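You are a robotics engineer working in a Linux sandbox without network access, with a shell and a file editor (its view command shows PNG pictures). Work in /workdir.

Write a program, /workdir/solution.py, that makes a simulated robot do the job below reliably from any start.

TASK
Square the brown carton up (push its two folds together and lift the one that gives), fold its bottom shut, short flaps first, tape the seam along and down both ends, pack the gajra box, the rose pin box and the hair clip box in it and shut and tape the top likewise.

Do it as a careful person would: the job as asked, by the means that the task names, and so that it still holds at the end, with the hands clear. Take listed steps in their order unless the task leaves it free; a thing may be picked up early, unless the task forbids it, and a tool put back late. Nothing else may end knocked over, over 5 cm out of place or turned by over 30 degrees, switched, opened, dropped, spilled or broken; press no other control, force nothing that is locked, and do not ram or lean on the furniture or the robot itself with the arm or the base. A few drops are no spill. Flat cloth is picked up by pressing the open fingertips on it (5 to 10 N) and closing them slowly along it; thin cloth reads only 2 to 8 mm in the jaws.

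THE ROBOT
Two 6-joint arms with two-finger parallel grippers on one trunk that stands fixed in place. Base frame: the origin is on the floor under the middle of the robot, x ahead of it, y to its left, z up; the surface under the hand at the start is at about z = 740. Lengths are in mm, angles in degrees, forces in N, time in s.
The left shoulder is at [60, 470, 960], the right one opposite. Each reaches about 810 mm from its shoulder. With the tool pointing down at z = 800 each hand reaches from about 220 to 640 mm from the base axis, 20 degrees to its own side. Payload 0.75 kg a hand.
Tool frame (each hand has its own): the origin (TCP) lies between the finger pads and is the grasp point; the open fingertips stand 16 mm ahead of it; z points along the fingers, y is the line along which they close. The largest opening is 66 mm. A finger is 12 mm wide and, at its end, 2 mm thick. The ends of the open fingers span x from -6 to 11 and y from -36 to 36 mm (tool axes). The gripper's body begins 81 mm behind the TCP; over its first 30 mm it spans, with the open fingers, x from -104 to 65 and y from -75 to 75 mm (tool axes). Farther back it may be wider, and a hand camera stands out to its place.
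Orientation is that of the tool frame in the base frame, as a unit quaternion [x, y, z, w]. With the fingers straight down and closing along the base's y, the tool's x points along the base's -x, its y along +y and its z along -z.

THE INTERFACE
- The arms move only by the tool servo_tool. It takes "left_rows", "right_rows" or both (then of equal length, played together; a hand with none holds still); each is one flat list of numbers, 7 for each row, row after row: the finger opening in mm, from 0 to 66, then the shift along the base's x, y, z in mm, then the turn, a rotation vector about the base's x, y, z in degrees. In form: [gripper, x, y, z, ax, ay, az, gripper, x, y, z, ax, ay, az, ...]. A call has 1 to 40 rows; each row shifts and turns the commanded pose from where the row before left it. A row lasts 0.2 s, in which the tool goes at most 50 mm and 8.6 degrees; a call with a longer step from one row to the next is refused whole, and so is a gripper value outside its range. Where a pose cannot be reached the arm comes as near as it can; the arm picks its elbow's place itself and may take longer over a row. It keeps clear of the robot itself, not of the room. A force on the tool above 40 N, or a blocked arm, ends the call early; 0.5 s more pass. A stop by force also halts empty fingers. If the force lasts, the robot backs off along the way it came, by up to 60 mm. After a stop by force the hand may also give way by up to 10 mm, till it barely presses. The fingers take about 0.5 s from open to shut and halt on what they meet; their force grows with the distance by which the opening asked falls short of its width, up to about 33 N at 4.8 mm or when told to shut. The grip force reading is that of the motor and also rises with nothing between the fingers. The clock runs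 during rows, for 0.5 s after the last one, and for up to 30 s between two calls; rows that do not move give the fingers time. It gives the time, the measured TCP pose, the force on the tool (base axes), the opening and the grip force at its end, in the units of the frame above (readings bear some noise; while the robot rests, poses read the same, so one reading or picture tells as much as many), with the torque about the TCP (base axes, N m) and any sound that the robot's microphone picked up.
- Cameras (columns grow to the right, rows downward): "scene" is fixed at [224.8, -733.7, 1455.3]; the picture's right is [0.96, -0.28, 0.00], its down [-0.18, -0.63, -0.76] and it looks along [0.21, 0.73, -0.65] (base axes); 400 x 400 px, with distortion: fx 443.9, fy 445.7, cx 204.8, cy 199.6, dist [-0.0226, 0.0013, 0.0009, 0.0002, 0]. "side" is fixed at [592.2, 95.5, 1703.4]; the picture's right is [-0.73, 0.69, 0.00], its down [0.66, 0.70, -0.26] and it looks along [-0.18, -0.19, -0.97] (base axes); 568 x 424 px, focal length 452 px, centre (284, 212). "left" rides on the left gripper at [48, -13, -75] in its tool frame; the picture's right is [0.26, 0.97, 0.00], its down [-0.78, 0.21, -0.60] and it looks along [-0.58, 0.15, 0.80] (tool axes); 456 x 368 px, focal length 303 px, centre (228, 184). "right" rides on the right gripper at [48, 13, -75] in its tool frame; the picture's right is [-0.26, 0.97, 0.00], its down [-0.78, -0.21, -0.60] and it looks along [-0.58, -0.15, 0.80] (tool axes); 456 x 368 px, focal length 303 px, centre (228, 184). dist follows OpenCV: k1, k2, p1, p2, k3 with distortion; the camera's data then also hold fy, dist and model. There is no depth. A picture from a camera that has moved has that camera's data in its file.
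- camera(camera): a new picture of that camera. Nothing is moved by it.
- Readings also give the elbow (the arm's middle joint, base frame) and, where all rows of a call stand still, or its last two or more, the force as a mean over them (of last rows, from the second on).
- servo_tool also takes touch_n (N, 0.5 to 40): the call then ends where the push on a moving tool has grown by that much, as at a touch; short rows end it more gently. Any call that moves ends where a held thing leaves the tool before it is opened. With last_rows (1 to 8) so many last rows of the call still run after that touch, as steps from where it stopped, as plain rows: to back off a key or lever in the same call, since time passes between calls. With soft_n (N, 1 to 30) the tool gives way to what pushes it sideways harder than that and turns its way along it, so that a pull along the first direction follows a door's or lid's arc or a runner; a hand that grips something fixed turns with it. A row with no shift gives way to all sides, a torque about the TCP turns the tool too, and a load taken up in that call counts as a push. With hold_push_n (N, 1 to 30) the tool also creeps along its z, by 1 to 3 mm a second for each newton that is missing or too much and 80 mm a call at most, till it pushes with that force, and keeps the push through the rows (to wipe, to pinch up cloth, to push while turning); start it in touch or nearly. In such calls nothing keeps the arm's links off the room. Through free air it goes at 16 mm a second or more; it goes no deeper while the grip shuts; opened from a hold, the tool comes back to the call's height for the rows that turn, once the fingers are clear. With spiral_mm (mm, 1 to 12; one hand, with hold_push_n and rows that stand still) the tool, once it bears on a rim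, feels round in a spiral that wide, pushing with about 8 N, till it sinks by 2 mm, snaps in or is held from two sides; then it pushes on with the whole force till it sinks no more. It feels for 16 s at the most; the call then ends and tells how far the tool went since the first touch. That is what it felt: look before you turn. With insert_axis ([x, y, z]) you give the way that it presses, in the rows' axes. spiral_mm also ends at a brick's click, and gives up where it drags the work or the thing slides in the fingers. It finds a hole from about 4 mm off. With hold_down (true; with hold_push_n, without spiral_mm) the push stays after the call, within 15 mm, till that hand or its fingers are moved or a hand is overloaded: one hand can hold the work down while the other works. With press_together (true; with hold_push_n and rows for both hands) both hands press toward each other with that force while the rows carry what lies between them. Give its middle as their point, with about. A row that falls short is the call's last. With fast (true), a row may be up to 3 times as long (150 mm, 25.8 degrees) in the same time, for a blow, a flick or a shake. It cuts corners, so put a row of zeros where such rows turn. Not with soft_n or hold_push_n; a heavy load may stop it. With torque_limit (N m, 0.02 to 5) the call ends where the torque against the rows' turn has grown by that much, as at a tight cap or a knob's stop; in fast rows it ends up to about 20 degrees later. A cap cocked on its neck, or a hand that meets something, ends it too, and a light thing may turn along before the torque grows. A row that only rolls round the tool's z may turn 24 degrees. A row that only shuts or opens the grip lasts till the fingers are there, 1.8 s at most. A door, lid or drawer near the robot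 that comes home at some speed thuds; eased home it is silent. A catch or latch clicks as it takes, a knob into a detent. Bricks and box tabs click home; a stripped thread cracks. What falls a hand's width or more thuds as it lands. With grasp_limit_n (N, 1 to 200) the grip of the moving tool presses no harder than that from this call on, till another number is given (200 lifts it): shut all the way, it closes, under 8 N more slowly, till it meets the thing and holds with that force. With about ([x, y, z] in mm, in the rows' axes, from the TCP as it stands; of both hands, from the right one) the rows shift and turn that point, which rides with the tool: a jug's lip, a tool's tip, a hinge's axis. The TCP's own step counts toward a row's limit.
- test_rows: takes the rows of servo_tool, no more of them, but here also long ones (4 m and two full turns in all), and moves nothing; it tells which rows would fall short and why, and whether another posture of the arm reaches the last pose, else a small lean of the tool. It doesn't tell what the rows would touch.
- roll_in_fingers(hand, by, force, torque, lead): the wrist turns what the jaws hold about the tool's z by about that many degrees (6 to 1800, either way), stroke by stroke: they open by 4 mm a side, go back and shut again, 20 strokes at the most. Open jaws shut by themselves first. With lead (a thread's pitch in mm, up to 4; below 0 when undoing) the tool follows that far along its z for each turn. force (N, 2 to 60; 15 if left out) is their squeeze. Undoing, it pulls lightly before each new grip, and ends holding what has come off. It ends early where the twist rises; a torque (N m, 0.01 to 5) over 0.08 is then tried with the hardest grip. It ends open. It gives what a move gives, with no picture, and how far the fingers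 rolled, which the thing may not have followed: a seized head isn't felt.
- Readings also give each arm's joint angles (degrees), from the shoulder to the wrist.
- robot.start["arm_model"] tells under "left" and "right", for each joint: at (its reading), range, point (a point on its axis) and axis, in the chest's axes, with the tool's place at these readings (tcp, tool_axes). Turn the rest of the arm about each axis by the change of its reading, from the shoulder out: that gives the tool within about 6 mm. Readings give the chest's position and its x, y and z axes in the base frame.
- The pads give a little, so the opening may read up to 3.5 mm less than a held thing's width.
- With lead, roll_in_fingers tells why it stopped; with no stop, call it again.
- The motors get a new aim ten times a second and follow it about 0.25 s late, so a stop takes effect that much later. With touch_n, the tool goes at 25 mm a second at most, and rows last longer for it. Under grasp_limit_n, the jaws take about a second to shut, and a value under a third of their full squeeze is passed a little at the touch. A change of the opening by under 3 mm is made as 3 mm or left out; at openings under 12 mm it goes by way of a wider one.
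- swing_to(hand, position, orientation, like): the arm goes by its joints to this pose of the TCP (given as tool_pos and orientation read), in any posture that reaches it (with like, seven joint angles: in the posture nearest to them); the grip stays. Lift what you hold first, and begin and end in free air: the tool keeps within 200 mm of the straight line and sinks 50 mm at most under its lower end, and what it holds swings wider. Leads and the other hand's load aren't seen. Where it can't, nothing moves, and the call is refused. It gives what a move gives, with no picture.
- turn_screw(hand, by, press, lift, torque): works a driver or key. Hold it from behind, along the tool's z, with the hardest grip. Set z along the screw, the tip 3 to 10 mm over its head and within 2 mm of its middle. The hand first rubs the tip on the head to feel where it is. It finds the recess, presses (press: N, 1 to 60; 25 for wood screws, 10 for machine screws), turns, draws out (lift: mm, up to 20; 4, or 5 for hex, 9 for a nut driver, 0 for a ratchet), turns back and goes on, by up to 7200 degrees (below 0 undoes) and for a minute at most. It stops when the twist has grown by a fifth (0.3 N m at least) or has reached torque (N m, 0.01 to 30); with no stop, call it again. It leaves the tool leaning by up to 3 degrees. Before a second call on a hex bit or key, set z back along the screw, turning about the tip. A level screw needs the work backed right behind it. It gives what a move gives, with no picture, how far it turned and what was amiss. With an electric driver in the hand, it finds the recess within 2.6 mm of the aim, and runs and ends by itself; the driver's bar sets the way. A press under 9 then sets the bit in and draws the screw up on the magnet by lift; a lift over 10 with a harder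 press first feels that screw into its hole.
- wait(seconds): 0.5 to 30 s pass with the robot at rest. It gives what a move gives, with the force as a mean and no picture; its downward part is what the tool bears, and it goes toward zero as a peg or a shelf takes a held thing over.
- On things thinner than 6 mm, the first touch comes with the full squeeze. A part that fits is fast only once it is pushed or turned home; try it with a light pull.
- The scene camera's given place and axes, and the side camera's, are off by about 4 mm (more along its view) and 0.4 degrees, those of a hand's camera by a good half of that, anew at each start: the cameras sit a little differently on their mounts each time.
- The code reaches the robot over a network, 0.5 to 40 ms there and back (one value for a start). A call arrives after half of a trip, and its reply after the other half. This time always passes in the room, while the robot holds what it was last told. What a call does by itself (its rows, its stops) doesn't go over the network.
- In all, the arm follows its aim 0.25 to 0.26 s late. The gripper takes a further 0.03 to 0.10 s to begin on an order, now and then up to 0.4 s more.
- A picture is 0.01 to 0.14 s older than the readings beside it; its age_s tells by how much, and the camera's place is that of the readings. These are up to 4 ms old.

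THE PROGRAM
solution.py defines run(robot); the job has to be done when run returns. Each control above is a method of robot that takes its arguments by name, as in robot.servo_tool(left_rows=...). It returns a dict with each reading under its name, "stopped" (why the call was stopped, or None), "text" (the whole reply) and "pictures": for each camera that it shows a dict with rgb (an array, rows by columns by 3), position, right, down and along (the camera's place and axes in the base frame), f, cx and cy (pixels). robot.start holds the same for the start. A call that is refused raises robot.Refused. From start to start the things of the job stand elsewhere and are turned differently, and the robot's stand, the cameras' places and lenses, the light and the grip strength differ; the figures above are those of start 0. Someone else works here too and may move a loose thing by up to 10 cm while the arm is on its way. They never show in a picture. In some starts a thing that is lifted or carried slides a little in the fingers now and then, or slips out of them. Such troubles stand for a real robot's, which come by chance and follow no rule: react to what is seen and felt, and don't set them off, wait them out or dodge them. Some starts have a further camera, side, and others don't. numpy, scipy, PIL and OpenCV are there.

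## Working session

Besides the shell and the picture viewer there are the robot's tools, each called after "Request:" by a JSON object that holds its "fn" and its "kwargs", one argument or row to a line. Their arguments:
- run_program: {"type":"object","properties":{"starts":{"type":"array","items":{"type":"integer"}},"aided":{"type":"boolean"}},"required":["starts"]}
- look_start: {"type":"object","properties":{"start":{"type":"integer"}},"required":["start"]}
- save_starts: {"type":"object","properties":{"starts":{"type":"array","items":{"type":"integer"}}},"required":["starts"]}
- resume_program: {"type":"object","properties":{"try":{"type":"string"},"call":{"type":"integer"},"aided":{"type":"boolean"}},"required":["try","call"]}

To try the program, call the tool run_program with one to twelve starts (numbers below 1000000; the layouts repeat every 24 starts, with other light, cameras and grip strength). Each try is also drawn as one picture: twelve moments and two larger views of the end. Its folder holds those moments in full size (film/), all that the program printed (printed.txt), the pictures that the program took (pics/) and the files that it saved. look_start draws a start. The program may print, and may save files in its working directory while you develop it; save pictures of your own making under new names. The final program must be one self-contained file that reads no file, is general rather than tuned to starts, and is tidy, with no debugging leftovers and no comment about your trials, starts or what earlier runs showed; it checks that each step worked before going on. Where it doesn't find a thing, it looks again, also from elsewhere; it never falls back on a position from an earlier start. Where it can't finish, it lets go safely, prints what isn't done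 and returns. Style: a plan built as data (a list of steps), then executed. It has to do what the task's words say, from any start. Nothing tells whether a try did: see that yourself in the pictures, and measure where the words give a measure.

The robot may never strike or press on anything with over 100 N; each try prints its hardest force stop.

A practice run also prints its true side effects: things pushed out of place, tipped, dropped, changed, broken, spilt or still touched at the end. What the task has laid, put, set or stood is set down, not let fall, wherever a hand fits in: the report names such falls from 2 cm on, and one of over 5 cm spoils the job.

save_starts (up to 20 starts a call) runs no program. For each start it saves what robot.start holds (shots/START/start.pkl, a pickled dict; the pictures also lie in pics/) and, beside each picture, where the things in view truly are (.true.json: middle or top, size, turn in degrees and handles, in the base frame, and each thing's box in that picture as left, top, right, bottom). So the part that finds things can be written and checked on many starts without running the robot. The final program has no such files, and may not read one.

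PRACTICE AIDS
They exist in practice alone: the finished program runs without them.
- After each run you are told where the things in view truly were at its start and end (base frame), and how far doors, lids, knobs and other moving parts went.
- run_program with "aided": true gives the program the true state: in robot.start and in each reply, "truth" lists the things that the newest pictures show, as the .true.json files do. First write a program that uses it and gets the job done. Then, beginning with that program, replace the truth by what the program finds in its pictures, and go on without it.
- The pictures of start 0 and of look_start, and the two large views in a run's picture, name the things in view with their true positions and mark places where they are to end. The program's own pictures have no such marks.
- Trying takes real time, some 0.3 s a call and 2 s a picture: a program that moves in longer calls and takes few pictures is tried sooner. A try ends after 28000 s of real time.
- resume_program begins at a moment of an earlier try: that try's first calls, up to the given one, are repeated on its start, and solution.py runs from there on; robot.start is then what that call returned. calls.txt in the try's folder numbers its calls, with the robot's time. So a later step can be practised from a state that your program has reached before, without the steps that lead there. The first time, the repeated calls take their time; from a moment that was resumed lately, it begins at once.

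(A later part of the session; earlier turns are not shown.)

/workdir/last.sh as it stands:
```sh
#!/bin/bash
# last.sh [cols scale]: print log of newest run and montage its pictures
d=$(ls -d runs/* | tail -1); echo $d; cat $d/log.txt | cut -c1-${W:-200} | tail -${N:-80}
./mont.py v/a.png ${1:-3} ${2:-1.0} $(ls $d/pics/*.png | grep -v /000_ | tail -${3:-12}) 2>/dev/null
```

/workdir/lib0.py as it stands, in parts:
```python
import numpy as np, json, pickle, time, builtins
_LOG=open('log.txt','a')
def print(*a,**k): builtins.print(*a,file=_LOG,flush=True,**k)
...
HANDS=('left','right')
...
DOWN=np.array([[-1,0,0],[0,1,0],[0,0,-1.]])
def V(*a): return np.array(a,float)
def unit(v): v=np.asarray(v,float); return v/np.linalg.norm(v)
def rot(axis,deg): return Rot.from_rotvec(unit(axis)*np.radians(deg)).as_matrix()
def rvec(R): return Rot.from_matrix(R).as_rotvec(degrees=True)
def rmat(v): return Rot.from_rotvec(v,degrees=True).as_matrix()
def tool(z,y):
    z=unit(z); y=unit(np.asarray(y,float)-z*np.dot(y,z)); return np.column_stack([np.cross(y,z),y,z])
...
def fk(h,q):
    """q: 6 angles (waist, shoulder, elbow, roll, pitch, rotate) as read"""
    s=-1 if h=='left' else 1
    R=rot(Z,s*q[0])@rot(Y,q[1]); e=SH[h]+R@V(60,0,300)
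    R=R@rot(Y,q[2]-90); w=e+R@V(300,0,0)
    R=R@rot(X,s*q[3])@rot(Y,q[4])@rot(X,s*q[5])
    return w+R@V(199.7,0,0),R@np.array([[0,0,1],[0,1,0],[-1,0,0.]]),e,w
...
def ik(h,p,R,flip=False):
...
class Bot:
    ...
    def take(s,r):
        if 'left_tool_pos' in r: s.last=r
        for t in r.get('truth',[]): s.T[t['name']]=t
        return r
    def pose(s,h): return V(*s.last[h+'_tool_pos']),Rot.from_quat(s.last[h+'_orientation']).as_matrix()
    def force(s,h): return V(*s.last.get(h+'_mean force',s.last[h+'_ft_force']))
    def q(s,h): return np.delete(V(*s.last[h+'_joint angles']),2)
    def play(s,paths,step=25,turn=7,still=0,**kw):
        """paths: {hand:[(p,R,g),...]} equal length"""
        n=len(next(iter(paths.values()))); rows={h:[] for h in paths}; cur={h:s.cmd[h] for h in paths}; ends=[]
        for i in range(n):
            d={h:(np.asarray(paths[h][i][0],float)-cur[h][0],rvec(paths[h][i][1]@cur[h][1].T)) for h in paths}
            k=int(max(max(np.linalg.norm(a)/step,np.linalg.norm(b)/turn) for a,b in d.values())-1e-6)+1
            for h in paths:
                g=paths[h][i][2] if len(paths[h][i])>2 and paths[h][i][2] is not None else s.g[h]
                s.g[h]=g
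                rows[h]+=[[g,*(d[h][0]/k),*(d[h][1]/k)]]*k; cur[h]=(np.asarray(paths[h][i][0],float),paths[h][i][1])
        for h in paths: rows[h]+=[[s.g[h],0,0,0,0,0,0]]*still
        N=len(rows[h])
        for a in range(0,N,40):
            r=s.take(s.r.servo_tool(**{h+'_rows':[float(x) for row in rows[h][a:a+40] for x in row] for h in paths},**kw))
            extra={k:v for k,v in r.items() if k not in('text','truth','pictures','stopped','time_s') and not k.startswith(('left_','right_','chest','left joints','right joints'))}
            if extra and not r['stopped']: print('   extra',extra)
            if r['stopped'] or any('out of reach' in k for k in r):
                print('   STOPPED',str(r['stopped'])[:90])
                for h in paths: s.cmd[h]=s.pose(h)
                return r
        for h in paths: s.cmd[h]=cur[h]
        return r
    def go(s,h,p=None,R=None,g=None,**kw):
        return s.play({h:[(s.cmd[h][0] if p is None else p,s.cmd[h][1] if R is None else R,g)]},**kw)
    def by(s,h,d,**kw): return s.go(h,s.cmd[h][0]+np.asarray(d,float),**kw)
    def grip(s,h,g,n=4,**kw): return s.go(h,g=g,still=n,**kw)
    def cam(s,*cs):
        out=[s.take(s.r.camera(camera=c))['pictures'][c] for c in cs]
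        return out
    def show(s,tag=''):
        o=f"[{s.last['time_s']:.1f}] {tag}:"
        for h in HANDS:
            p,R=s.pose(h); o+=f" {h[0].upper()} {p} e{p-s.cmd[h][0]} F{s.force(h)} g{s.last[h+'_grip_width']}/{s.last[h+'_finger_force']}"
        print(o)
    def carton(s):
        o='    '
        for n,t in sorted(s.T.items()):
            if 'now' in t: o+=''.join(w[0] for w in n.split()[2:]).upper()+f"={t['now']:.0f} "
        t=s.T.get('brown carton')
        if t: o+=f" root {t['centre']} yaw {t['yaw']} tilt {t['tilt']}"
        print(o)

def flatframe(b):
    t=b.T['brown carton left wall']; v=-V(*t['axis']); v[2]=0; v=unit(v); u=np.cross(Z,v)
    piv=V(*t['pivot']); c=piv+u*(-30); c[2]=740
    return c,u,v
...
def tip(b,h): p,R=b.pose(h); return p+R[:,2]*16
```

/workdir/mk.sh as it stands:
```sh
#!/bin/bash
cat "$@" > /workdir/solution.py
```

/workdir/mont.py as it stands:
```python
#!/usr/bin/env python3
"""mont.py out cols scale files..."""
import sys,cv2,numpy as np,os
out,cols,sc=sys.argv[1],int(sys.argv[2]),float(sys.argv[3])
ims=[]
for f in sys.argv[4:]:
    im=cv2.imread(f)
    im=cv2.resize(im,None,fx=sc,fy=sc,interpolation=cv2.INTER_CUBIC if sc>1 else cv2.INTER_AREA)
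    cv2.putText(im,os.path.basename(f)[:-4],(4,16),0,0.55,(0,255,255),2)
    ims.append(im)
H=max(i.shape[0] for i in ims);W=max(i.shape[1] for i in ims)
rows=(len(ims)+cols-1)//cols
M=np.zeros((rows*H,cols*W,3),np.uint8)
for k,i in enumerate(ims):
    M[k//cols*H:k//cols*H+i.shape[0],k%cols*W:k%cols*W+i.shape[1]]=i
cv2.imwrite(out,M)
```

View /workdir/v/a.png

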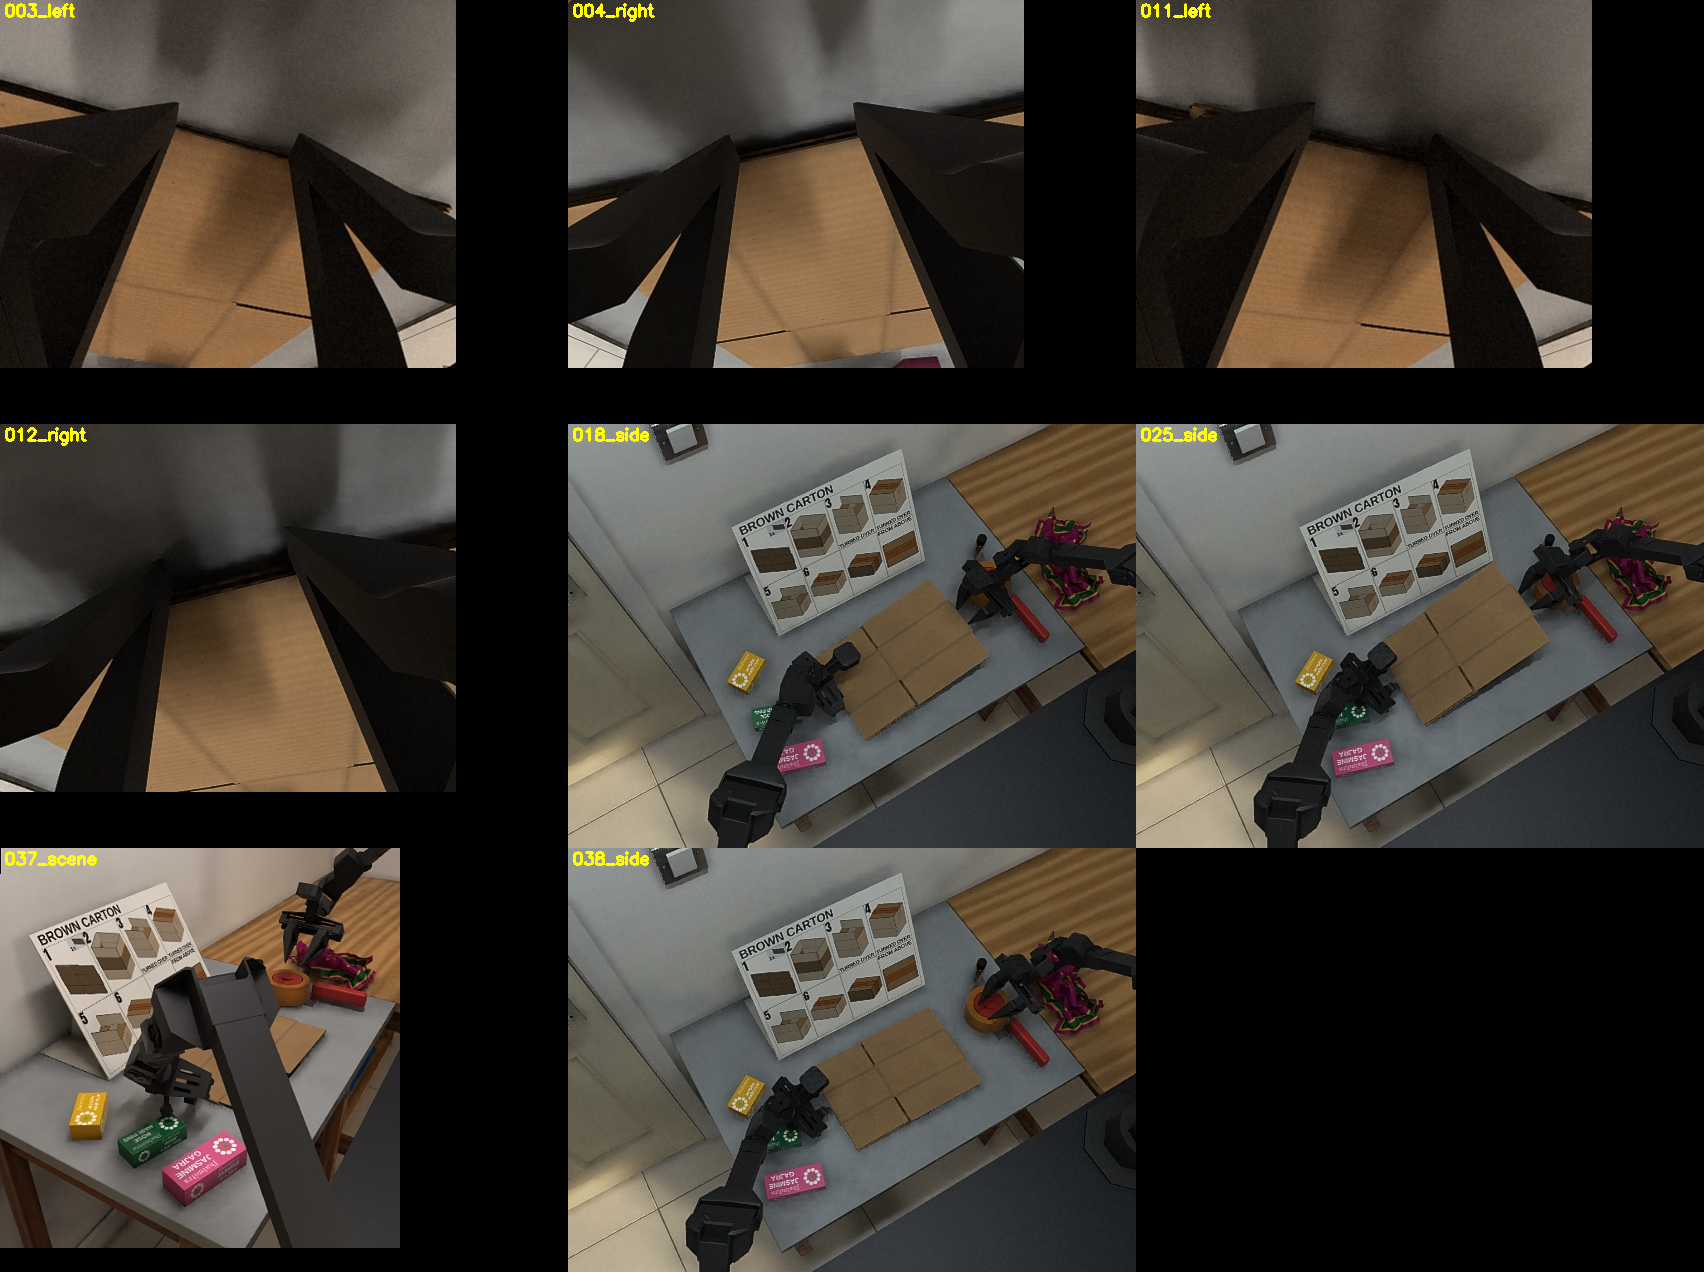

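```bash
cd /workdir; python3 - <<'EOF'
s=open('lib0.py').read()
s=s.replace("        for h in paths: s.cmd[h]=cur[h]\n","        for h in paths: s.cmd[h]=cur[h]\n        s.log.append(({h:s.cmd[h] for h in HANDS},{k:v for k,v in r.items() if k not in('text','pictures')})); pickle.dump(s.log,open('data.pkl','wb'))\n")
s=s.replace("e{p-s.cmd[h][0]} F{s.force(h)} g{s.last[h+'_grip_width']}/{s.last[h+'_finger_force']}\"","e{(p-s.cmd[h][0]).round().astype(int)} F{s.force(h).round().astype(int)} g{s.last[h+'_grip_width']:.0f}\"").replace("{h[0].upper()} {p} e","{h[0].upper()} {p.round().astype(int)} e")
s=s.replace('''        o='    '
        for n,t in sorted(s.T.items()):
            if 'now' in t: o+=''.join(w[0] for w in n.split()[2:]).upper()+f"={t['now']:.0f} "
''','''        o='    '
        for n,t in sorted(s.T.items()):
            if 'now' in t and abs(t['now'])>=1.5 and 'back wall' not in n: o+=''.join(w[0] for w in n.split()[2:]).upper()+f"={t['now']:.0f} "
''')
open('lib0.py','w').write(s)
EOF
cat > e2.py <<'EOF'
def run(robot):
    b=Bot(robot)
    c,u,v=flatframe(b); print(c,u,v)
    def RLf(t): return rot(v,-t)@tool(-Z,u)
    def RRf(t): return rot(v,t)@tool(-Z,-v)
    RL=RLf(28); RR=RRf(5)
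    L=c+u*180; R=c-u*195
    def P(t,R,g=40): return (t-R[:,2]*16,R,g)
    b.play({'left':[P(L+Z*100,RL,0)],'right':[P(R+Z*100,RR)]})
    b.play({'left':[P(L+Z*25,RL,0)],'right':[P(R+Z*25,RR)]},still=3)
    for h in HANDS:
        b.by(h,[0,0,-45],touch_n=4,step=3); b.show('touch'); print(tip(b,h))
    b.play({'left':[P(c+u*168+Z*0,RL,0)],'right':[P(c-u*178+Z*10,RR)]},step=4,still=3); b.show('in'); b.carton()
    for k in range(1,5):
        b.play({'left':[P(c+u*(168-4*k)-v*3*k,RL,0)],'right':[P(c-u*(178-5*k)-v*2*k+Z*(10+4*k),RR)]},step=4,still=3); b.show('in'); b.carton()
    b.cam('side')
    for a,sh,tl,tr in [(15,0,28,15),(25,0,28,25),(40,10,30,35),(55,30,35,45),(70,40,44,50),(80,40,44,55),(90,40,44,55)]:
        ar=np.radians(a)
        b.play({'left':[P(c+u*(166-sh)+Z*3,RLf(tl),0)],'right':[P(c+u*(-28-sh-140*np.cos(ar))+Z*(10+140*np.sin(ar)*(1 if a<30 else .85)),RRf(tr))]},step=5,still=3); b.show(f'arc {a}'); b.carton()
        if a in(40,90,120): b.cam('side')
        if a==25 and b.T['brown carton left wall']['now']<5: return
    b.take(robot.wait(seconds=5)); b.carton()
    for i in range(4):
        b.by('right',-u*20,step=8,still=3); b.show('back'); b.carton()
    b.take(robot.wait(seconds=5)); b.carton()
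    b.take(robot.wait(seconds=20)); b.carton(); b.cam('scene','side')
EOF
./mk.sh lib0.py e2.py
```

```text
(no output)
```

Request:
{"fn": "run_program", "kwargs": {
  "starts": [12],
  "aided": true
}}

```text
start 12: the program ran to its end; ended at 23 s after 12 calls; force stops 0; side effects: carton is still touched; carton right is still touched; carton left is still touched; picture: runs/008_start12/film.png
truly, at the start (base frame, mm): brown carton middle [443.0, -66.0, 742.0], turned -90.0 degrees; gajra box middle [363.0, 180.0, 758.0], turned 73.0 degrees; brown carton inside top [403.0, -66.0, 813.0], turned -90.0 degrees; rose pin box middle [469.0, 170.0, 755.0], turned 72.0 degrees; hair clip box middle [594.0, 182.0, 757.0], turned -57.0 degrees; brown carton back bottom flap middle [362.0, -206.0, 751.0], turned to 0.0 degrees (shut 90.0, open 0.0); brown carton front bottom flap middle [362.0, -66.0, 742.0], turned to 0.0 degrees (shut 90.0, open 0.0); brown carton left bottom flap middle [366.0, -36.0, 748.0], turned to 0.0 degrees (shut 90.0, open 0.0); brown carton back wall middle [443.0, -206.0, 751.0], turned to 178.0 degrees (shut 90.0, open 0.0); brown carton left wall middle [443.0, -36.0, 748.0], turned to 2.0 degrees (shut 90.0, open 0.0); brown carton back top flap middle [524.0, -206.0, 751.0], turned to 0.0 degrees (shut 90.0, open 0.0); brown carton front top flap middle [524.0, -66.0, 742.0], turned to 0.0 degrees (shut 90.0, open 0.0); brown carton left top flap middle [520.0, -36.0, 748.0], turned to 0.0 degrees (shut 90.0, open 0.0); red tape gun middle [462.0, -437.0, 769.0], turned 2.0 degrees
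truly, at the end (base frame, mm): brown carton middle [448.0, -64.0, 759.0], turned -89.0 degrees; gajra box middle [363.0, 180.0, 758.0], turned 73.0 degrees; brown carton inside top [408.0, -52.0, 829.0], turned -89.0 degrees; rose pin box middle [469.0, 170.0, 755.0], turned 72.0 degrees; hair clip box middle [594.0, 182.0, 757.0], turned -57.0 degrees; brown carton left wall middle [448.0, -33.0, 760.0], turned to 2.0 degrees (shut 90.0, open 0.0); brown carton right wall middle [451.0, -231.0, 790.0], turned to 2.0 degrees (shut 90.0, open 0.0); brown carton right bottom flap middle [374.0, -232.0, 790.0], turned to -0.0 degrees (shut 90.0, open 0.0); brown carton left top flap middle [525.0, -31.0, 760.0], turned to 0.0 degrees (shut 90.0, open 0.0); brown carton left bottom flap middle [370.0, -34.0, 760.0], turned to 0.0 degrees (shut 90.0, open 0.0); brown carton back wall middle [451.0, -200.0, 791.0], turned to 178.0 degrees (shut 90.0, open 0.0); brown carton right top flap middle [529.0, -229.0, 790.0], turned to -0.0 degrees (shut 90.0, open 0.0); brown carton back bottom flap middle [369.0, -202.0, 791.0], turned to 0.0 degrees (shut 90.0, open 0.0); brown carton front top flap middle [529.0, -62.0, 759.0], turned to 0.0 degrees (shut 90.0, open 0.0); brown carton front bottom flap middle [367.0, -65.0, 759.0], turned to 0.0 degrees (shut 90.0, open 0.0); red tape gun middle [462.0, -437.0, 769.0], turned 2.0 degrees
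truly, parts that move: brown carton back bottom flap turns from 90 (shut) to 0 (open) degrees: 0 at the start, 0 to 0 on the way, 0 at the end; brown carton front bottom flap turns from 90 (shut) to 0 (open) degrees: 0 at the start, 0 to 0 on the way, 0 at the end; brown carton left bottom flap turns from 90 (shut) to 0 (open) degrees: 0 at the start, 0 to 0 on the way, 0 at the end; brown carton back wall turns from 90 (shut) to 0 (open) degrees: 178 at the start, 178 to 178 on the way, 178 at the end; brown carton left wall turns from 90 (shut) to 0 (open) degrees: 2 at the start, 2 to 2 on the way, 2 at the end; brown carton back top flap turns from 90 (shut) to 0 (open) degrees: 0 at the start, 0 to 0 on the way, 0 at the end; brown carton front top flap turns from 90 (shut) to 0 (open) degrees: 0 at the start, 0 to 0 on the way, 0 at the end; brown carton left top flap turns from 90 (shut) to 0 (open) degrees: 0 at the start, 0 to 0 on the way, 0 at the end
```

```bash
cd /workdir; ./last.sh 3 0.8
```

```text
runs/008_start12
[ 443. -136.  740.] [ 0.  1. -0.] [ 1. -0.  0.]
   STOPPED stopped in row 9 (left hand): the force on the tool changed by as much as was asked; the c
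[7.2] touch: L [436  53 757] e[0 0 0] F[-2  1  3] g0 R [ 441 -333  786] e[-2  0  6] F[-1  0  0] g40
[435.5  45.2 742.8]
   STOPPED stopped in row 13 (right hand): the force on the tool changed by as much as was asked; the
[10.3] touch: L [435  53 757] e[0 0 0] F[-1  0  1] g0 R [ 443 -331  759] e[0 0 0] F[-1 -1  6] g40
[ 442.8 -329.8  742.8]
[12.4] in: L [445  42 757] e[2 3 3] F[-3  4  2] g0 R [ 439 -320  759] e[-4 -4 -7] F[ 0 -1 -1] g40
    LW=2  root [443.0, -67.0, 742.0] yaw -90.0 tilt 0
[13.9] in: L [445  42 757] e[5 6 3] F[-2  4  2] g0 R [ 436 -315  762] e[-5 -5 -8] F[ 0  0 -2] g40
    LW=2  root [443.0, -68.0, 742.0] yaw -90.0 tilt 0
[15.4] in: L [445  41 757] e[8 9 3] F[-3  6  4] g0 R [ 436 -315  766] e[ -2 -10  -8] F[ 1 -3 -2] g40
    LW=2  root [444.0, -69.0, 743.0] yaw -90.0 tilt 1
[16.9] in: L [445  40 757] e[11 13  3] F[-2  6  3] g0 R [ 436 -315  768] e[ -1 -14 -10] F[ 0 -4 -2] g40
    LW=2  root [444.0, -69.0, 743.0] yaw -90.0 tilt 1
[18.4] in: L [445  40 757] e[14 17  3] F[-4 10  5] g0 R [ 435 -314  772] e[  0 -19 -10] F[ 0 -6 -2] g40
    LW=2  root [444.0, -69.0, 744.0] yaw -90.0 tilt 2
[20.6] arc 15: L [446  43 757] e[3 6 0] F[-2  5  1] g0 R [ 446 -312  795] e[ 4 -8 -7] F[ 3 -3 -1] g40
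    LW=2  root [447.0, -66.0, 751.0] yaw -89.0 tilt 6
[22.7] arc 25: L [447  44 757] e[4 7 0] F[-2  6  2] g0 R [ 449 -310  818] e[  6 -13  -6] F[ 3 -6 -1] g40
    LW=2  root [448.0, -64.0, 759.0] yaw -89.0 tilt 10
```

```bash
cd /workdir; cat >> lib0.py <<'EOF'
def jac(h,q):
    p,R,_,_=fk(h,q); J=np.zeros((6,6))
    for i in range(6):
        d=np.zeros(6); d[i]=1e-3; p2,R2,_,_=fk(h,q+d)
        J[:3,i]=(p2-p)/1000/np.radians(1e-3); J[3:,i]=rvec(R2@R.T)/1e-3
    return J
EOF
python3 - <<'EOF'
exec(open('lib0.py').read().replace("open('log.txt','a')","__import__('sys').stdout"))
np.set_printoptions(precision=2)
D=pickle.load(open('runs/008_start12/data.pkl','rb'))
for h in HANDS:
  for cmd,r in D:
    q=np.delete(V(*r[h+'_joint angles']),2); qc=ik(h,*cmd[h]); J=jac(h,q)
    tau=J.T@np.r_[r.get(h+'_mean force',r[h+'_ft_force']),r[h+'_moment']]
    print(h,'dq',q-qc,'tau',tau,'k',(tau/np.radians(q-qc)).round())
EOF
```

```text
left dq [ 0.31 -0.77  2.5   0.51 -0.98 -0.32] tau [ 0.57  0.17  1.02 -0.02  0.72  0.02] k [106. -13.  23.  -2. -42.  -4.]
left dq [ 0.31 -0.85  1.62  1.13 -0.82 -0.68] tau [ 0.05 -0.61 -0.45  0.06 -0.08 -0.03] k [  9.  41. -16.   3.   6.   2.]
left dq [-0.32 -0.53  0.51 -0.07 -0.19 -0.57] tau [ 0.09 -0.25  1.05 -0.13  0.79 -0.03] k [ -15.   27.  118.  104. -239.    3.]
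left dq [-0.78 -0.49  0.56 -0.09 -0.1  -0.73] tau [-0.67 -0.51  0.79 -0.2   0.59 -0.01] k [  49.   59.   81.  126. -330.    1.]
left dq [-1.14 -0.47  0.42 -0.2  -0.03 -0.6 ] tau [-0.88 -0.79  1.09 -0.4   0.84 -0.09] k [   44.    96.   149.   114. -1892.     9.]
left dq [-1.7  -0.56  0.7  -0.    0.14 -0.88] tau [-1.58 -0.38  1.16 -0.46  0.68 -0.02] k [   53.    39.    95. 96103.   275.     1.]
left dq [-2.25 -0.65  0.8  -0.09  0.3  -0.77] tau [-1.99 -1.1   1.67 -0.58  1.21 -0.04] k [ 51.  97. 120. 381. 231.   3.]
left dq [-0.49 -0.18  0.32 -0.47 -0.07  0.08] tau [-1.25  0.5   1.35 -0.44  0.55 -0.01] k [ 146. -156.  241.   54. -430.   -7.]
left dq [-0.69 -0.18  0.32 -0.47 -0.07  0.08] tau [-1.5  -0.23  1.13 -0.46  0.59  0.01] k [ 124.   71.  202.   56. -459.    6.]
right dq [-0.32 -0.09 -0.22  0.92  2.27 -0.34] tau [ 0.03 -0.13  0.51  0.01  0.42  0.03] k [  -5.   77. -135.    1.   11.   -6.]
right dq [-0.32 -0.44 -0.61  0.93  2.23 -0.56] tau [ 0.13 -0.42 -0.32  0.04 -0.01 -0.01] k [-23.  55.  29.   3.  -0.   1.]
right dq [-0.31  0.7   0.34 -0.02  0.02 -0.3 ] tau [-0.17  0.64  0.52 -0.09  0.09 -0.02] k [ 31.  52.  87. 303. 254.   4.]
right dq [-0.37  1.08  0.32 -0.11  0.04 -0.18] tau [-0.04  0.7   0.47 -0.02  0.07  0.02] k [ 6. 37. 84.  8. 99. -6.]
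right dq [-1.03  1.04  0.32 -0.41  0.04  0.04] tau [-1.33  1.    0.55 -0.42 -0.02  0.06] k [ 74.  55.  97.  59. -29.  90.]
right dq [-1.68  1.18  0.36 -0.5   0.03 -0.04] tau [-1.78  1.14  0.9  -0.54  0.11  0.08] k [  60.   55.  145.   62.  225. -104.]
right dq [-2.24  1.32  0.22 -0.69  0.2   0.17] tau [-2.55  1.18  1.23 -0.78  0.29  0.13] k [ 65.  51. 326.  64.  81.  43.]
right dq [-0.91  1.24 -0.55 -0.96 -0.27  0.85] tau [-1.76  0.18 -0.49 -0.49 -0.59  0.06] k [111.   8.  51.  29. 123.   4.]
right dq [-1.63  1.1  -0.62 -0.78 -0.23  0.64] tau [-2.78 -0.06 -0.71 -0.64 -0.99  0.07] k [ 97.  -3.  66.  47. 243.   7.]
```

```bash
cd /workdir; python3 - <<'EOF'
s=open('lib0.py').read()
old=s[s.index("            if r['stopped'] or any("):s.index("        for h in paths: s.cmd[h]=cur[h]")]
new='''            if r['stopped'] or any('out of reach' in k for k in r):
                msg=str(r['stopped']); print('   STOPPED',msg[:60] if "row's line" in msg else msg)
                if "row's line" in msg:
                    k=int(msg.split('row ')[1].split()[0])+a
                    for h in paths:
                        p,R=s.cmd[h]; pts=[(p,R)]
                        for row in rows[h][:k]: p=p+row[1:4]; R=rmat(row[4:])@R; pts.append((p,R))
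                        d=V(*rows[h][k-1][1:4]); m=s.pose(h)[0]
                        if np.linalg.norm(d)>1e-6: d=unit(d); p=p+d*np.dot(m-p,d)
                        s.cmd[h]=(p,R)
                else:
                    for h in paths: s.cmd[h]=s.pose(h)
                return r
'''
s=s.replace(old,new)
open('lib0.py','w').write(s)
EOF
cat > e4.py <<'EOF'
def run(robot):
    b=Bot(robot)
    RL=rot(Y,-20)@rot(X,-25)@DOWN; RR=rot(Y,25)@rot(X,20)@rot(Z,40)@DOWN
    L=V(520,70,757); R=V(560,-350,757)
    b.play({'left':[(L+Z*100,RL,0)],'right':[(R+Z*100,RR,0)]},still=3)
    for d in [(0,0,-40),(0,0,-70),(0,0,-100),(20,0,-100),(-20,0,-100),(0,20,-100),(0,-20,-100),(20,20,-100),(-20,-20,-100),(20,-20,-100),(-20,20,-100),(0,0,-60),(0,0,-30),(0,0,50)]:
        d=V(*d)*[1,1,.7]
        b.play({'left':[(L+d,RL,0)],'right':[(R+d,RR,0)]},step=10,still=5); b.show()
    for a in [X,-X,Y,-Y,Z,-Z]:
        b.play({'left':[(L-Z*50,rot(a,4)@RL,0)],'right':[(R-Z*50,rot(a,4)@RR,0)]},step=10,still=5); b.show()
EOF
./mk.sh lib0.py e4.py
```

```text
(no output)
```

Request:
{"fn": "run_program", "kwargs": {
  "starts": [12],
  "aided": true
}}

```text
start 12: the program ran to its end; ended at 39 s after 21 calls; force stops 13, the hardest at 54 N; side effects: carton left top is still touched; carton front top is still touched; picture: runs/009_start12/film.png
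truly, at the start (base frame, mm): brown carton middle [443.0, -66.0, 742.0], turned -90.0 degrees; gajra box middle [363.0, 180.0, 758.0], turned 73.0 degrees; brown carton inside top [403.0, -66.0, 813.0], turned -90.0 degrees; rose pin box middle [469.0, 170.0, 755.0], turned 72.0 degrees; hair clip box middle [594.0, 182.0, 757.0], turned -57.0 degrees; brown carton back bottom flap middle [362.0, -206.0, 751.0], turned to 0.0 degrees (shut 90.0, open 0.0); brown carton front bottom flap middle [362.0, -66.0, 742.0], turned to 0.0 degrees (shut 90.0, open 0.0); brown carton left bottom flap middle [366.0, -36.0, 748.0], turned to 0.0 degrees (shut 90.0, open 0.0); brown carton back wall middle [443.0, -206.0, 751.0], turned to 178.0 degrees (shut 90.0, open 0.0); brown carton left wall middle [443.0, -36.0, 748.0], turned to 2.0 degrees (shut 90.0, open 0.0); brown carton back top flap middle [524.0, -206.0, 751.0], turned to 0.0 degrees (shut 90.0, open 0.0); brown carton front top flap middle [524.0, -66.0, 742.0], turned to 0.0 degrees (shut 90.0, open 0.0); brown carton left top flap middle [520.0, -36.0, 748.0], turned to 0.0 degrees (shut 90.0, open 0.0); red tape gun middle [462.0, -437.0, 769.0], turned 2.0 degrees
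truly, at the end (base frame, mm): brown carton middle [430.0, -41.0, 742.0], turned -97.0 degrees; gajra box middle [363.0, 180.0, 758.0], turned 73.0 degrees; brown carton inside top [391.0, -36.0, 814.0], turned -97.0 degrees; rose pin box middle [469.0, 170.0, 755.0], turned 72.0 degrees; hair clip box middle [594.0, 182.0, 757.0], turned -57.0 degrees; brown carton left top flap middle [511.0, -21.0, 748.0], turned to 0.5 degrees (shut 90.0, open 0.0); brown carton front top flap middle [511.0, -51.0, 742.0], turned to -0.0 degrees (shut 90.0, open 0.0); red tape gun middle [462.0, -437.0, 769.0], turned 2.0 degrees; brown carton left wall middle [434.0, -11.0, 748.0], turned to 2.0 degrees (shut 90.0, open 0.0); brown carton right top flap middle [486.0, -219.0, 744.0], turned to 0.4 degrees (shut 90.0, open 0.0); brown carton back top flap middle [493.0, -190.0, 751.0], turned to -0.0 degrees (shut 90.0, open 0.0); brown carton left bottom flap middle [357.0, -1.0, 748.0], turned to 0.0 degrees (shut 90.0, open 0.0); brown carton front bottom flap middle [349.0, -31.0, 742.0], turned to 0.1 degrees (shut 90.0, open 0.0); brown carton back wall middle [413.0, -180.0, 751.0], turned to 178.0 degrees (shut 90.0, open 0.0); carton leaflet middle [753.0, -130.0, 873.0], turned -90.0 degrees; brown carton back bottom flap middle [332.0, -169.0, 751.0], turned to 0.0 degrees (shut 90.0, open 0.0)
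truly, parts that move: brown carton back bottom flap turns from 90 (shut) to 0 (open) degrees: 0 at the start, 0 to 0 on the way, 0 at the end; brown carton front bottom flap turns from 90 (shut) to 0 (open) degrees: 0 at the start, 0 to 0.1 on the way, 0.1 at the end; brown carton left bottom flap turns from 90 (shut) to 0 (open) degrees: 0 at the start, 0 to 0 on the way, 0 at the end; brown carton back wall turns from 90 (shut) to 0 (open) degrees: 178 at the start, 178 to 178 on the way, 178 at the end; brown carton left wall turns from 90 (shut) to 0 (open) degrees: 2 at the start, 2 to 2 on the way, 2 at the end; brown carton back top flap turns from 90 (shut) to 0 (open) degrees: 0 at the start, 0 to 0 on the way, -0 at the end; brown carton front top flap turns from 90 (shut) to 0 (open) degrees: 0 at the start, -0.6 to 0 on the way, -0 at the end; brown carton left top flap turns from 90 (shut) to 0 (open) degrees: 0 at the start, 0 to 1 on the way, 0.5 at the end
```

```bash
cd /workdir; ./last.sh 3 0.8; python3 - <<'EOF'
exec(open('lib0.py').read().replace("open('log.txt','a')","__import__('sys').stdout"))
import glob
np.set_printoptions(precision=2)
D=pickle.load(open(sorted(glob.glob('runs/*'))[-1]+'/data.pkl','rb'))
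for h in HANDS:
  A=[];T=[]
  for cmd,r in D:
    q=np.delete(V(*r[h+'_joint angles']),2); qc=ik(h,*cmd[h]); J=jac(h,q)
    T.append(J.T@np.r_[r.get(h+'_mean force',r[h+'_ft_force']),r[h+'_moment']]); A.append(np.radians(q-qc))
  A=np.array(A);T=np.array(T)
  for j in range(6):
    k,c=np.polyfit(A[:,j],T[:,j],1); print(h,j,'k',round(k),'c',round(c,2),'rms',np.std(T[:,j]-k*A[:,j]-c).round(2),'range',np.degrees([A[:,j].min(),A[:,j].max()]))
EOF
```

```text
runs/009_start12
[8.2] : L [520  66 756] e[ 0 -4 27] F[-18  15  28] g0 R [ 558 -350  756] e[-2  0 27] F[-19  -6  29] g0
   STOPPED stopped in row 3 (right hand): the force on the tool passed its limit at 54 N (the readings are from after the stop); the commanded pose is now the measured one
[9.2] : L [524  63 756] e[0 0 0] F[-16  14  28] g0 R [ 558 -350  757] e[0 0 0] F[-4 -2  9] g0
   STOPPED stopped in row 6 (right hand): the force on the tool passed its limit at 45 N (the readings are from after the stop); the commanded pose is now the measured one
[10.8] : L [528  59 757] e[0 0 0] F[0 2 3] g0 R [ 557 -350  757] e[0 0 0] F[ 0 -2  7] g0
   extra {'right hand out of reach, approached as far as the arm can': 'row 3 (row 3: joint 2 at its end (1 is at the shoulder); short by 5.0 mm and 0.0 degrees)', 'stops so far': '2, the hardest at 5
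   STOPPED None
[11.9] : L [533  56 756] e[0 0 0] F[-14  12  22] g0 R [ 561 -350  756] e[0 0 0] F[-22  -5  21] g0
   STOPPED stopped in row 4 (right hand): the force on the tool passed its limit at 50 N (the readings are from after the stop); the commanded pose is now the measured one
[13.2] : L [534  55 757] e[0 0 0] F[-4  4  9] g0 R [ 562 -350  759] e[0 0 0] F[-6  0  1] g0
   STOPPED stopped in row 5 (right hand): the force on the tool passed its limit at 40 N (the readings are from after the stop); the commanded pose is now the measured one
[14.6] : L [533  54 756] e[0 0 0] F[-5  5  7] g0 R [ 562 -350  758] e[0 0 0] F[-2 -1  4] g0
   STOPPED stopped in row 7 (left hand): the force on the tool passed its limit at 45 N (the readings are from after the stop); the commanded pose is now the measured one
[16.5] : L [542  42 759] e[0 0 0] F[ 0 -2  3] g0 R [ 562 -350  758] e[0 0 0] F[-5 -2  5] g0
   extra {'right hand out of reach, approached as far as the arm can': 'row 3 (row 3: joint 2 at its end (1 is at the shoulder); short by 7.0 mm and 0.0 degrees)', 'stops so far': '5, the hardest at 5
   STOPPED None
[17.6] : L [542  43 758] e[0 0 0] F[-1 -4 10] g1 R [ 572 -352  759] e[0 0 0] F[-31  -9  19] g0
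   STOPPED stopped in row 6 (right hand): the force on the tool passed its limit at 50 N (the readings are from after the stop); the commanded pose is now the measured one
[19.2] : L [542  43 759] e[0 0 0] F[-2  0  2] g0 R [ 571 -353  758] e[0 0 0] F[-5  0  5] g0
   STOPPED stopped in row 5 (right hand): the force on the tool passed its limit at 43 N (the readings are from after the stop); the commanded pose is now the measured one
[20.6] : L [549  37 758] e[0 0 0] F[ 4 -3  2] g0 R [ 577 -357  758] e[0 0 0] F[-7 -3  6] g0
   STOPPED stopped in row 10 (right hand): the force on the tool passed its limit at 46 N (the readings are from after the stop); the commanded pose is now the measured one
[23.0] : L [532  55 759] e[0 0 0] F[-2  2  2] g0 R [ 575 -357  759] e[0 0 0] F[-2  0  3] g0
   STOPPED stopped in row 6 (right hand): the force on the tool passed its limit at 45 N (the readings are from after the stop); the commanded pose is now the measured one
[24.6] : L [536  54 759] e[0 0 0] F[0 0 3] g0 R [ 578 -359  759] e[0 0 0] F[-6 -1  5] g0
   extra {'stops so far': '9, the hardest at 54 N'}
[26.9] : L [529  59 758] e[  9 -11  22] F[ 5 -4  8] g1 R [ 574 -358  761] e[14 -8 25] F[-15  -5  18] g0
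   extra {'stops so far': '9, the hardest at 54 N'}
[29.6] : L [514  71 781] e[ -6   1 -11] F[ 2 -1 -3] g0 R [ 558 -349  781] e[ -2   1 -11] F[ 5  0 -2] g0
   STOPPED stopped in row 10 (right hand): the force on the tool passed its limit at 42 N (the readings are from after the stop); the commanded pose is now the measured one
[32.0] : L [536  60 759] e[0 0 0] F[ 3 -2  1] g0 R [ 562 -347  758] e[0 0 0] F[0 0 6] g0
   STOPPED stopped in row 6 (right hand): the force on the tool passed its limit at 44 N (the readings are from after the stop); the commanded pose is now the measured one
[33.7] : L [535  59 759] e[0 0 0] F[0 0 2] g0 R [ 562 -345  758] e[0 0 0] F[-1 -1  3] g0
   extra {'right hand out of reach, approached as far as the arm can': 'row 3 (row 3: joint 2 at its end (1 is at the shoulder); short by 4.0 mm and 0.0 degrees)', 'stops so far': '11, the hardest at 
   STOPPED None
[34.8] : L [536  59 758] e[0 0 0] F[-5  4 14] g1 R [ 563 -346  757] e[0 0 0] F[-27  -6  20] g0
   STOPPED stopped in row 5 (right hand): the force on the tool passed its limit at 54 N (the readings are from after the stop); the commanded pose is now the measured one
[36.1] : L [540  55 759] e[0 0 0] F[0 0 3] g0 R [ 564 -346  759] e[0 0 0] F[-6 -1  1] g0
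   extra {'right hand out of reach, approached as far as the arm can': 'row 4 (row 4: joint 2 at its end (1 is at the shoulder); short by 6.0 mm and 0.0 degrees)', 'stops so far': '12, the hardest at 
   STOPPED None
[37.5] : L [540  56 758] e[0 0 0] F[-4  4 17] g1 R [ 565 -347  756] e[0 0 0] F[-16  -3  29] g0
   STOPPED stopped in row 4 (right hand): the force on the tool passed its limit at 51 N (the readings are from after the stop); the commanded pose is now the measured one
[38.7] : L [540  55 759] e[0 0 0] F[-2  2  4] g0 R [ 564 -347  758] e[0 0 0] F[-5 -1  1] g0
left 0 k -98 c 0.35 rms 0.01 range [-0.01  0.29]
left 1 k 199 c -0.78 rms 1.2 range [-3.29  0.81]
left 2 k 116 c -3.1 rms 1.17 range [-0.67  1.78]
left 3 k 7 c -0.01 rms 0.13 range [0.28 2.68]
left 4 k 101 c 1.13 rms 0.37 range [-1.7   0.29]
left 5 k -1 c -0.01 rms 0.02 range [-2.38 -0.65]
right 0 k 41 c -0.24 rms 0.54 range [-1.3  0.2]
right 1 k 166 c -3.12 rms 1.19 range [-2.74  1.54]
right 2 k 13 c -1.12 rms 1.84 range [-0.69  1.12]
right 3 k 17 c 0.13 rms 0.43 range [-0.23  1.91]
right 4 k 122 c -0.38 rms 0.64 range [-0.14  2.75]
right 5 k 34 c -0.47 rms 0.23 range [-1.06  1.09]
```

```bash
cd /workdir; cat >> lib0.py <<'EOF'
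KQ=V(60,250,220,30,100,30)
def lean(h,p,R,F):
    q=ik(h,p,R); dq=np.degrees(jac(h,q)[:3].T@np.asarray(F,float)/KQ)
    return fk(h,q+dq)[:2]
def PT(h,t,R,g=None,F=(0,0,0)):
    return (*lean(h,np.asarray(t,float)-R[:,2]*16,R,F),g)
EOF
sed -i "s/if extra and not r\['stopped'\]: print('   extra',extra)/extra.pop('stops so far',0)\n            if extra and not r['stopped']: print('   extra',extra)/" lib0.py
cat > e2.py <<'EOF'
def run(robot):
    b=Bot(robot)
    c,u,v=flatframe(b); print(c,u,v)
    def RLf(t): return rot(v,-t)@tool(-Z,u)
    def RRf(t): return rot(v,t)@tool(-Z,-v)
    RL=RLf(28); RR=RRf(5)
    L=c+u*180; R=c-u*192
    def P(t,R,g=40): return (t-R[:,2]*16,R,g)
    b.play({'left':[P(L+Z*100,RL,0)],'right':[P(R+Z*100,RR)]})
    b.play({'left':[P(L+Z*25,RL,0)],'right':[P(R+Z*25,RR)]},still=3)
    for h in HANDS:
        b.by(h,[0,0,-45],touch_n=4,step=3); b.show('touch'); print(tip(b,h))
    for F in (2,6,10,14,18,22,26):
        b.play({'left':[PT('left',c+u*173+Z*1,RL,0,-u*F)],'right':[PT('right',c-u*177+Z*(8+F*.7),RR,40,u*F)]},step=4,still=3); b.show(f'in {F}'); b.carton()
        if b.T['brown carton left wall']['now']>5: break
    b.cam('side','left','right')
    for a,sh,tl,tr in [(15,0,28,15),(25,0,28,25),(40,10,30,35),(55,30,35,45),(70,40,44,50),(80,40,44,55),(90,40,44,55)]:
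        ar=np.radians(a); F=max(2,F*.5)
        b.play({'left':[PT('left',c+u*(173-sh)+Z*2,RLf(tl),0,-u*F)],'right':[PT('right',c+u*(-35-sh-140*np.cos(ar))+Z*(10+140*np.sin(ar)*(1 if a<30 else .85)),RRf(tr),40,u*F)]},step=5,still=3); b.show(f'arc {a}'); b.carton()
        if a in(40,90,120): b.cam('side')
        if a==25 and b.T['brown carton left wall']['now']<5: return
    b.take(robot.wait(seconds=5)); b.carton()
    for i in range(4):
        b.by('right',-u*20,step=8,still=3); b.show('back'); b.carton()
    b.take(robot.wait(seconds=5)); b.carton()
    b.take(robot.wait(seconds=20)); b.carton(); b.cam('scene','side')
EOF
./mk.sh lib0.py e2.py
```

```text
(no output)
```

Request:
{"fn": "run_program", "kwargs": {
  "starts": [12],
  "aided": true
}}

```text
start 12: the program ran to its end; ended at 75 s after 30 calls; force stops 0; side effects: carton left is still touched; carton right bottom is still touched; picture: runs/010_start12/film.png
truly, at the start (base frame, mm): brown carton middle [443.0, -66.0, 742.0], turned -90.0 degrees; gajra box middle [363.0, 180.0, 758.0], turned 73.0 degrees; brown carton inside top [403.0, -66.0, 813.0], turned -90.0 degrees; rose pin box middle [469.0, 170.0, 755.0], turned 72.0 degrees; hair clip box middle [594.0, 182.0, 757.0], turned -57.0 degrees; brown carton back bottom flap middle [362.0, -206.0, 751.0], turned to 0.0 degrees (shut 90.0, open 0.0); brown carton front bottom flap middle [362.0, -66.0, 742.0], turned to 0.0 degrees (shut 90.0, open 0.0); brown carton left bottom flap middle [366.0, -36.0, 748.0], turned to 0.0 degrees (shut 90.0, open 0.0); brown carton back wall middle [443.0, -206.0, 751.0], turned to 178.0 degrees (shut 90.0, open 0.0); brown carton left wall middle [443.0, -36.0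, 748.0], turned to 2.0 degrees (shut 90.0, open 0.0); brown carton back top flap middle [524.0, -206.0, 751.0], turned to 0.0 degrees (shut 90.0, open 0.0); brown carton front top flap middle [524.0, -66.0, 742.0], turned to 0.0 degrees (shut 90.0, open 0.0); brown carton left top flap middle [520.0, -36.0, 748.0], turned to 0.0 degrees (shut 90.0, open 0.0); red tape gun middle [462.0, -437.0, 769.0], turned 2.0 degrees
truly, at the end (base frame, mm): brown carton middle [447.0, -106.0, 775.0], turned -85.0 degrees; gajra box middle [363.0, 180.0, 758.0], turned 73.0 degrees; brown carton inside top [407.0, -86.0, 843.0], turned -85.0 degrees; rose pin box middle [470.0, 173.0, 755.0], turned 71.0 degrees; hair clip box middle [594.0, 182.0, 757.0], turned -57.0 degrees; brown carton right wall middle [459.0, -250.0, 858.0], turned to 26.5 degrees (shut 90.0, open 0.0); brown carton right bottom flap middle [382.0, -256.0, 859.0], turned to 0.0 degrees (shut 90.0, open 0.0); brown carton left wall middle [443.0, -59.0, 796.0], turned to 26.5 degrees (shut 90.0, open 0.0); brown carton back wall middle [456.0, -202.0, 879.0], turned to 153.5 degrees (shut 90.0, open 0.0); brown carton back bottom flap middle [375.0, -209.0, 880.0], turned to 0.0 degrees (shut 90.0, open 0.0); brown carton left bottom flap middle [366.0, -65.0, 797.0], turned to 0.0 degrees (shut 90.0, open 0.0); brown carton right top flap middle [537.0, -244.0, 857.0], turned to -0.0 degrees (shut 90.0, open 0.0); brown carton left top flap middle [521.0, -53.0, 794.0], turned to 0.0 degrees (shut 90.0, open 0.0); brown carton front bottom flap middle [366.0, -113.0, 776.0], turned to 0.2 degrees (shut 90.0, open 0.0); brown carton back top flap middle [537.0, -196.0, 878.0], turned to 0.0 degrees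 (shut 90.0, open 0.0); brown carton front top flap middle [528.0, -100.0, 774.0], turned to 0.0 degrees (shut 90.0, open 0.0)
truly, parts that move: brown carton back bottom flap turns from 90 (shut) to 0 (open) degrees: 0 at the start, 0 to 0 on the way, 0 at the end; brown carton front bottom flap turns from 90 (shut) to 0 (open) degrees: 0 at the start, 0 to 0.2 on the way, 0.2 at the end; brown carton left bottom flap turns from 90 (shut) to 0 (open) degrees: 0 at the start, 0 to 0 on the way, 0 at the end; brown carton back wall turns from 90 (shut) to 0 (open) degrees: 178 at the start, 128 to 178 on the way, 153.5 at the end; brown carton left wall turns from 90 (shut) to 0 (open) degrees: 2 at the start, 2 to 52.1 on the way, 26.5 at the end; brown carton back top flap turns from 90 (shut) to 0 (open) degrees: 0 at the start, 0 to 0 on the way, 0 at the end; brown carton front top flap turns from 90 (shut) to 0 (open) degrees: 0 at the start, 0 to 0 on the way, 0 at the end; brown carton left top flap turns from 90 (shut) to 0 (open) degrees: 0 at the start, 0 to 0 on the way, 0 at the end
```

```bash
cd /workdir; ./last.sh 3 0.8
```

```text
runs/010_start12
[ 443. -136.  740.] [ 0.  1. -0.] [ 1. -0.  0.]
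   STOPPED stopped in row 9 (left hand): the force on the tool changed 
[7.2] touch: L [436  53 757] e[-7  1  0] F[-2  0  2] g0 R [ 440 -329  786] e[-2  0  5] F[-1  0  0] g40
[435.5  45.2 742.8]
   STOPPED stopped in row 13 (right hand): the force on the tool change
[10.3] touch: L [435  53 757] e[-8  2  0] F[-2  0  2] g0 R [ 443 -328  759] e[0 2 0] F[-1  0  6] g40
[ 442.7 -326.3  742.7]
[12.6] in 2: L [433  44 760] e[-5  6  3] F[-3  3  2] g0 R [ 437 -312  761] e[-4 -4 -5] F[-1 -2 -1] g40
    LW=2  root [443.0, -65.0, 742.0] yaw -90.0 tilt 0
[14.7] in 6: L [433  43 760] e[ 5 17  0] F[-1  8  1] g0 R [ 437 -312  762] e[ -2 -16  -8] F[ 0 -6 -1] g40
    LW=2  root [443.0, -66.0, 742.0] yaw -90.0 tilt 0
[16.9] in 10: L [432  42 760] e[14 29 -4] F[-3 16  4] g0 R [ 436 -312  762] e[  2 -29 -12] F[  2 -13  -2] g40
    LW=2  root [442.0, -66.0, 742.0] yaw -89.0 tilt 0
[19.0] in 14: L [431  43 760] e[24 41 -7] F[-2 18  3] g0 R [ 438 -312  766] e[  7 -40 -13] F[  2 -16  -2] g40
    LW=2  root [442.0, -66.0, 743.0] yaw -89.0 tilt 1
[21.1] in 18: L [431  43 760] e[ 34  53 -11] F[-3 24  3] g0 R [ 438 -311  769] e[ 12 -52 -13] F[  2 -23  -1] g40
    LW=5  root [442.0, -66.0, 742.0] yaw -89.0 tilt 0
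[23.8] arc 15: L [430  42 759] e[10 26 -4] F[-2 15  5] g0 R [ 446 -308  799] e[ 11 -25  -6] F[  4 -12   1] g40
    LW=18 RW=18  root [443.0, -66.0, 742.0] yaw -88.0 tilt 0
[26.0] arc 25: L [431  42 759] e[-1 12 -1] F[-1  7  5] g0 R [ 446 -304  820] e[  8 -13  -6] F[ 4 -6  0] g40
    LW=27 RW=27  root [443.0, -67.0, 742.0] yaw -88.0 tilt 0
[27.9] arc 40: L [434  40 759] e[-3 12  1] F[-5 10  5] g0 R [ 449 -300  836] e[ 8 -9 -4] F[ 3 -5  1] g40
    LW=36 RW=36  root [446.0, -71.0, 742.0] yaw -88.0 tilt 0
[29.8] arc 55: L [440  24 757] e[ 2 14  1] F[-3  7  3] g0 R [ 446 -292  857] e[ 5 -5 -2] F[ 2 -3  1] g40
    LW=52 RW=52  root [449.0, -88.0, 742.0] yaw -90.0 tilt 0
[32.1] arc 70: L [431   0 761] e[-7 -2  6] F[ 1 -1  2] g0 R [ 444 -267  874] e[ 4 -1  1] F[-1 -1  1] g40
    LW=38 RW=38  root [447.0, -106.0, 777.0] yaw -86.0 tilt 18
[34.2] arc 80: L [431   0 761] e[-7 -2  6] F[ 1 -1  3] g0 R [ 444 -245  878] e[ 3 -2  1] F[-1 -1  1] g40
    LW=31 RW=31  root [448.0, -102.0, 787.0] yaw -84.0 tilt 24
[36.3] arc 90: L [431   0 761] e[-7 -2  6] F[ 1 -1  2] g0 R [ 441 -220  878] e[ 1 -1 -1] F[-3 -1  1] g40
    LW=26 RW=26  root [449.0, -97.0, 797.0] yaw -84.0 tilt 31
    LW=26 RW=26  root [449.0, -97.0, 796.0] yaw -84.0 tilt 31
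[43.6] back: L [431   1 761] e[-7 -2  6] F[ 1 -1  1] g0 R [ 444 -235  879] e[4 4 0] F[ 1  0 -1] g40
    LW=26 RW=26  root [448.0, -100.0, 791.0] yaw -84.0 tilt 28
[45.3] back: L [431   1 761] e[-7 -1  6] F[0 0 1] g0 R [ 444 -254  877] e[ 4  5 -2] F[ 2  0 -1] g40
    LW=26 RW=26  root [448.0, -102.0, 785.0] yaw -84.0 tilt 25
[47.0] back: L [431   1 761] e[-7 -1  6] F[1 0 1] g0 R [ 443 -274  874] e[ 3  5 -5] F[ 2  0 -2] g40
    LW=26 RW=26  root [447.0, -104.0, 780.0] yaw -85.0 tilt 22
[48.7] back: L [431   1 761] e[-7 -1  6] F[0 0 1] g0 R [ 442 -293  874] e[ 2  6 -5] F[ 3  1 -2] g40
    LW=26 RW=26  root [447.0, -106.0, 775.0] yaw -85.0 tilt 19
    LW=26 RW=26  root [447.0, -106.0, 775.0] yaw -85.0 tilt 19
    LW=26 RW=26  root [447.0, -106.0, 775.0] yaw -85.0 tilt 19
```

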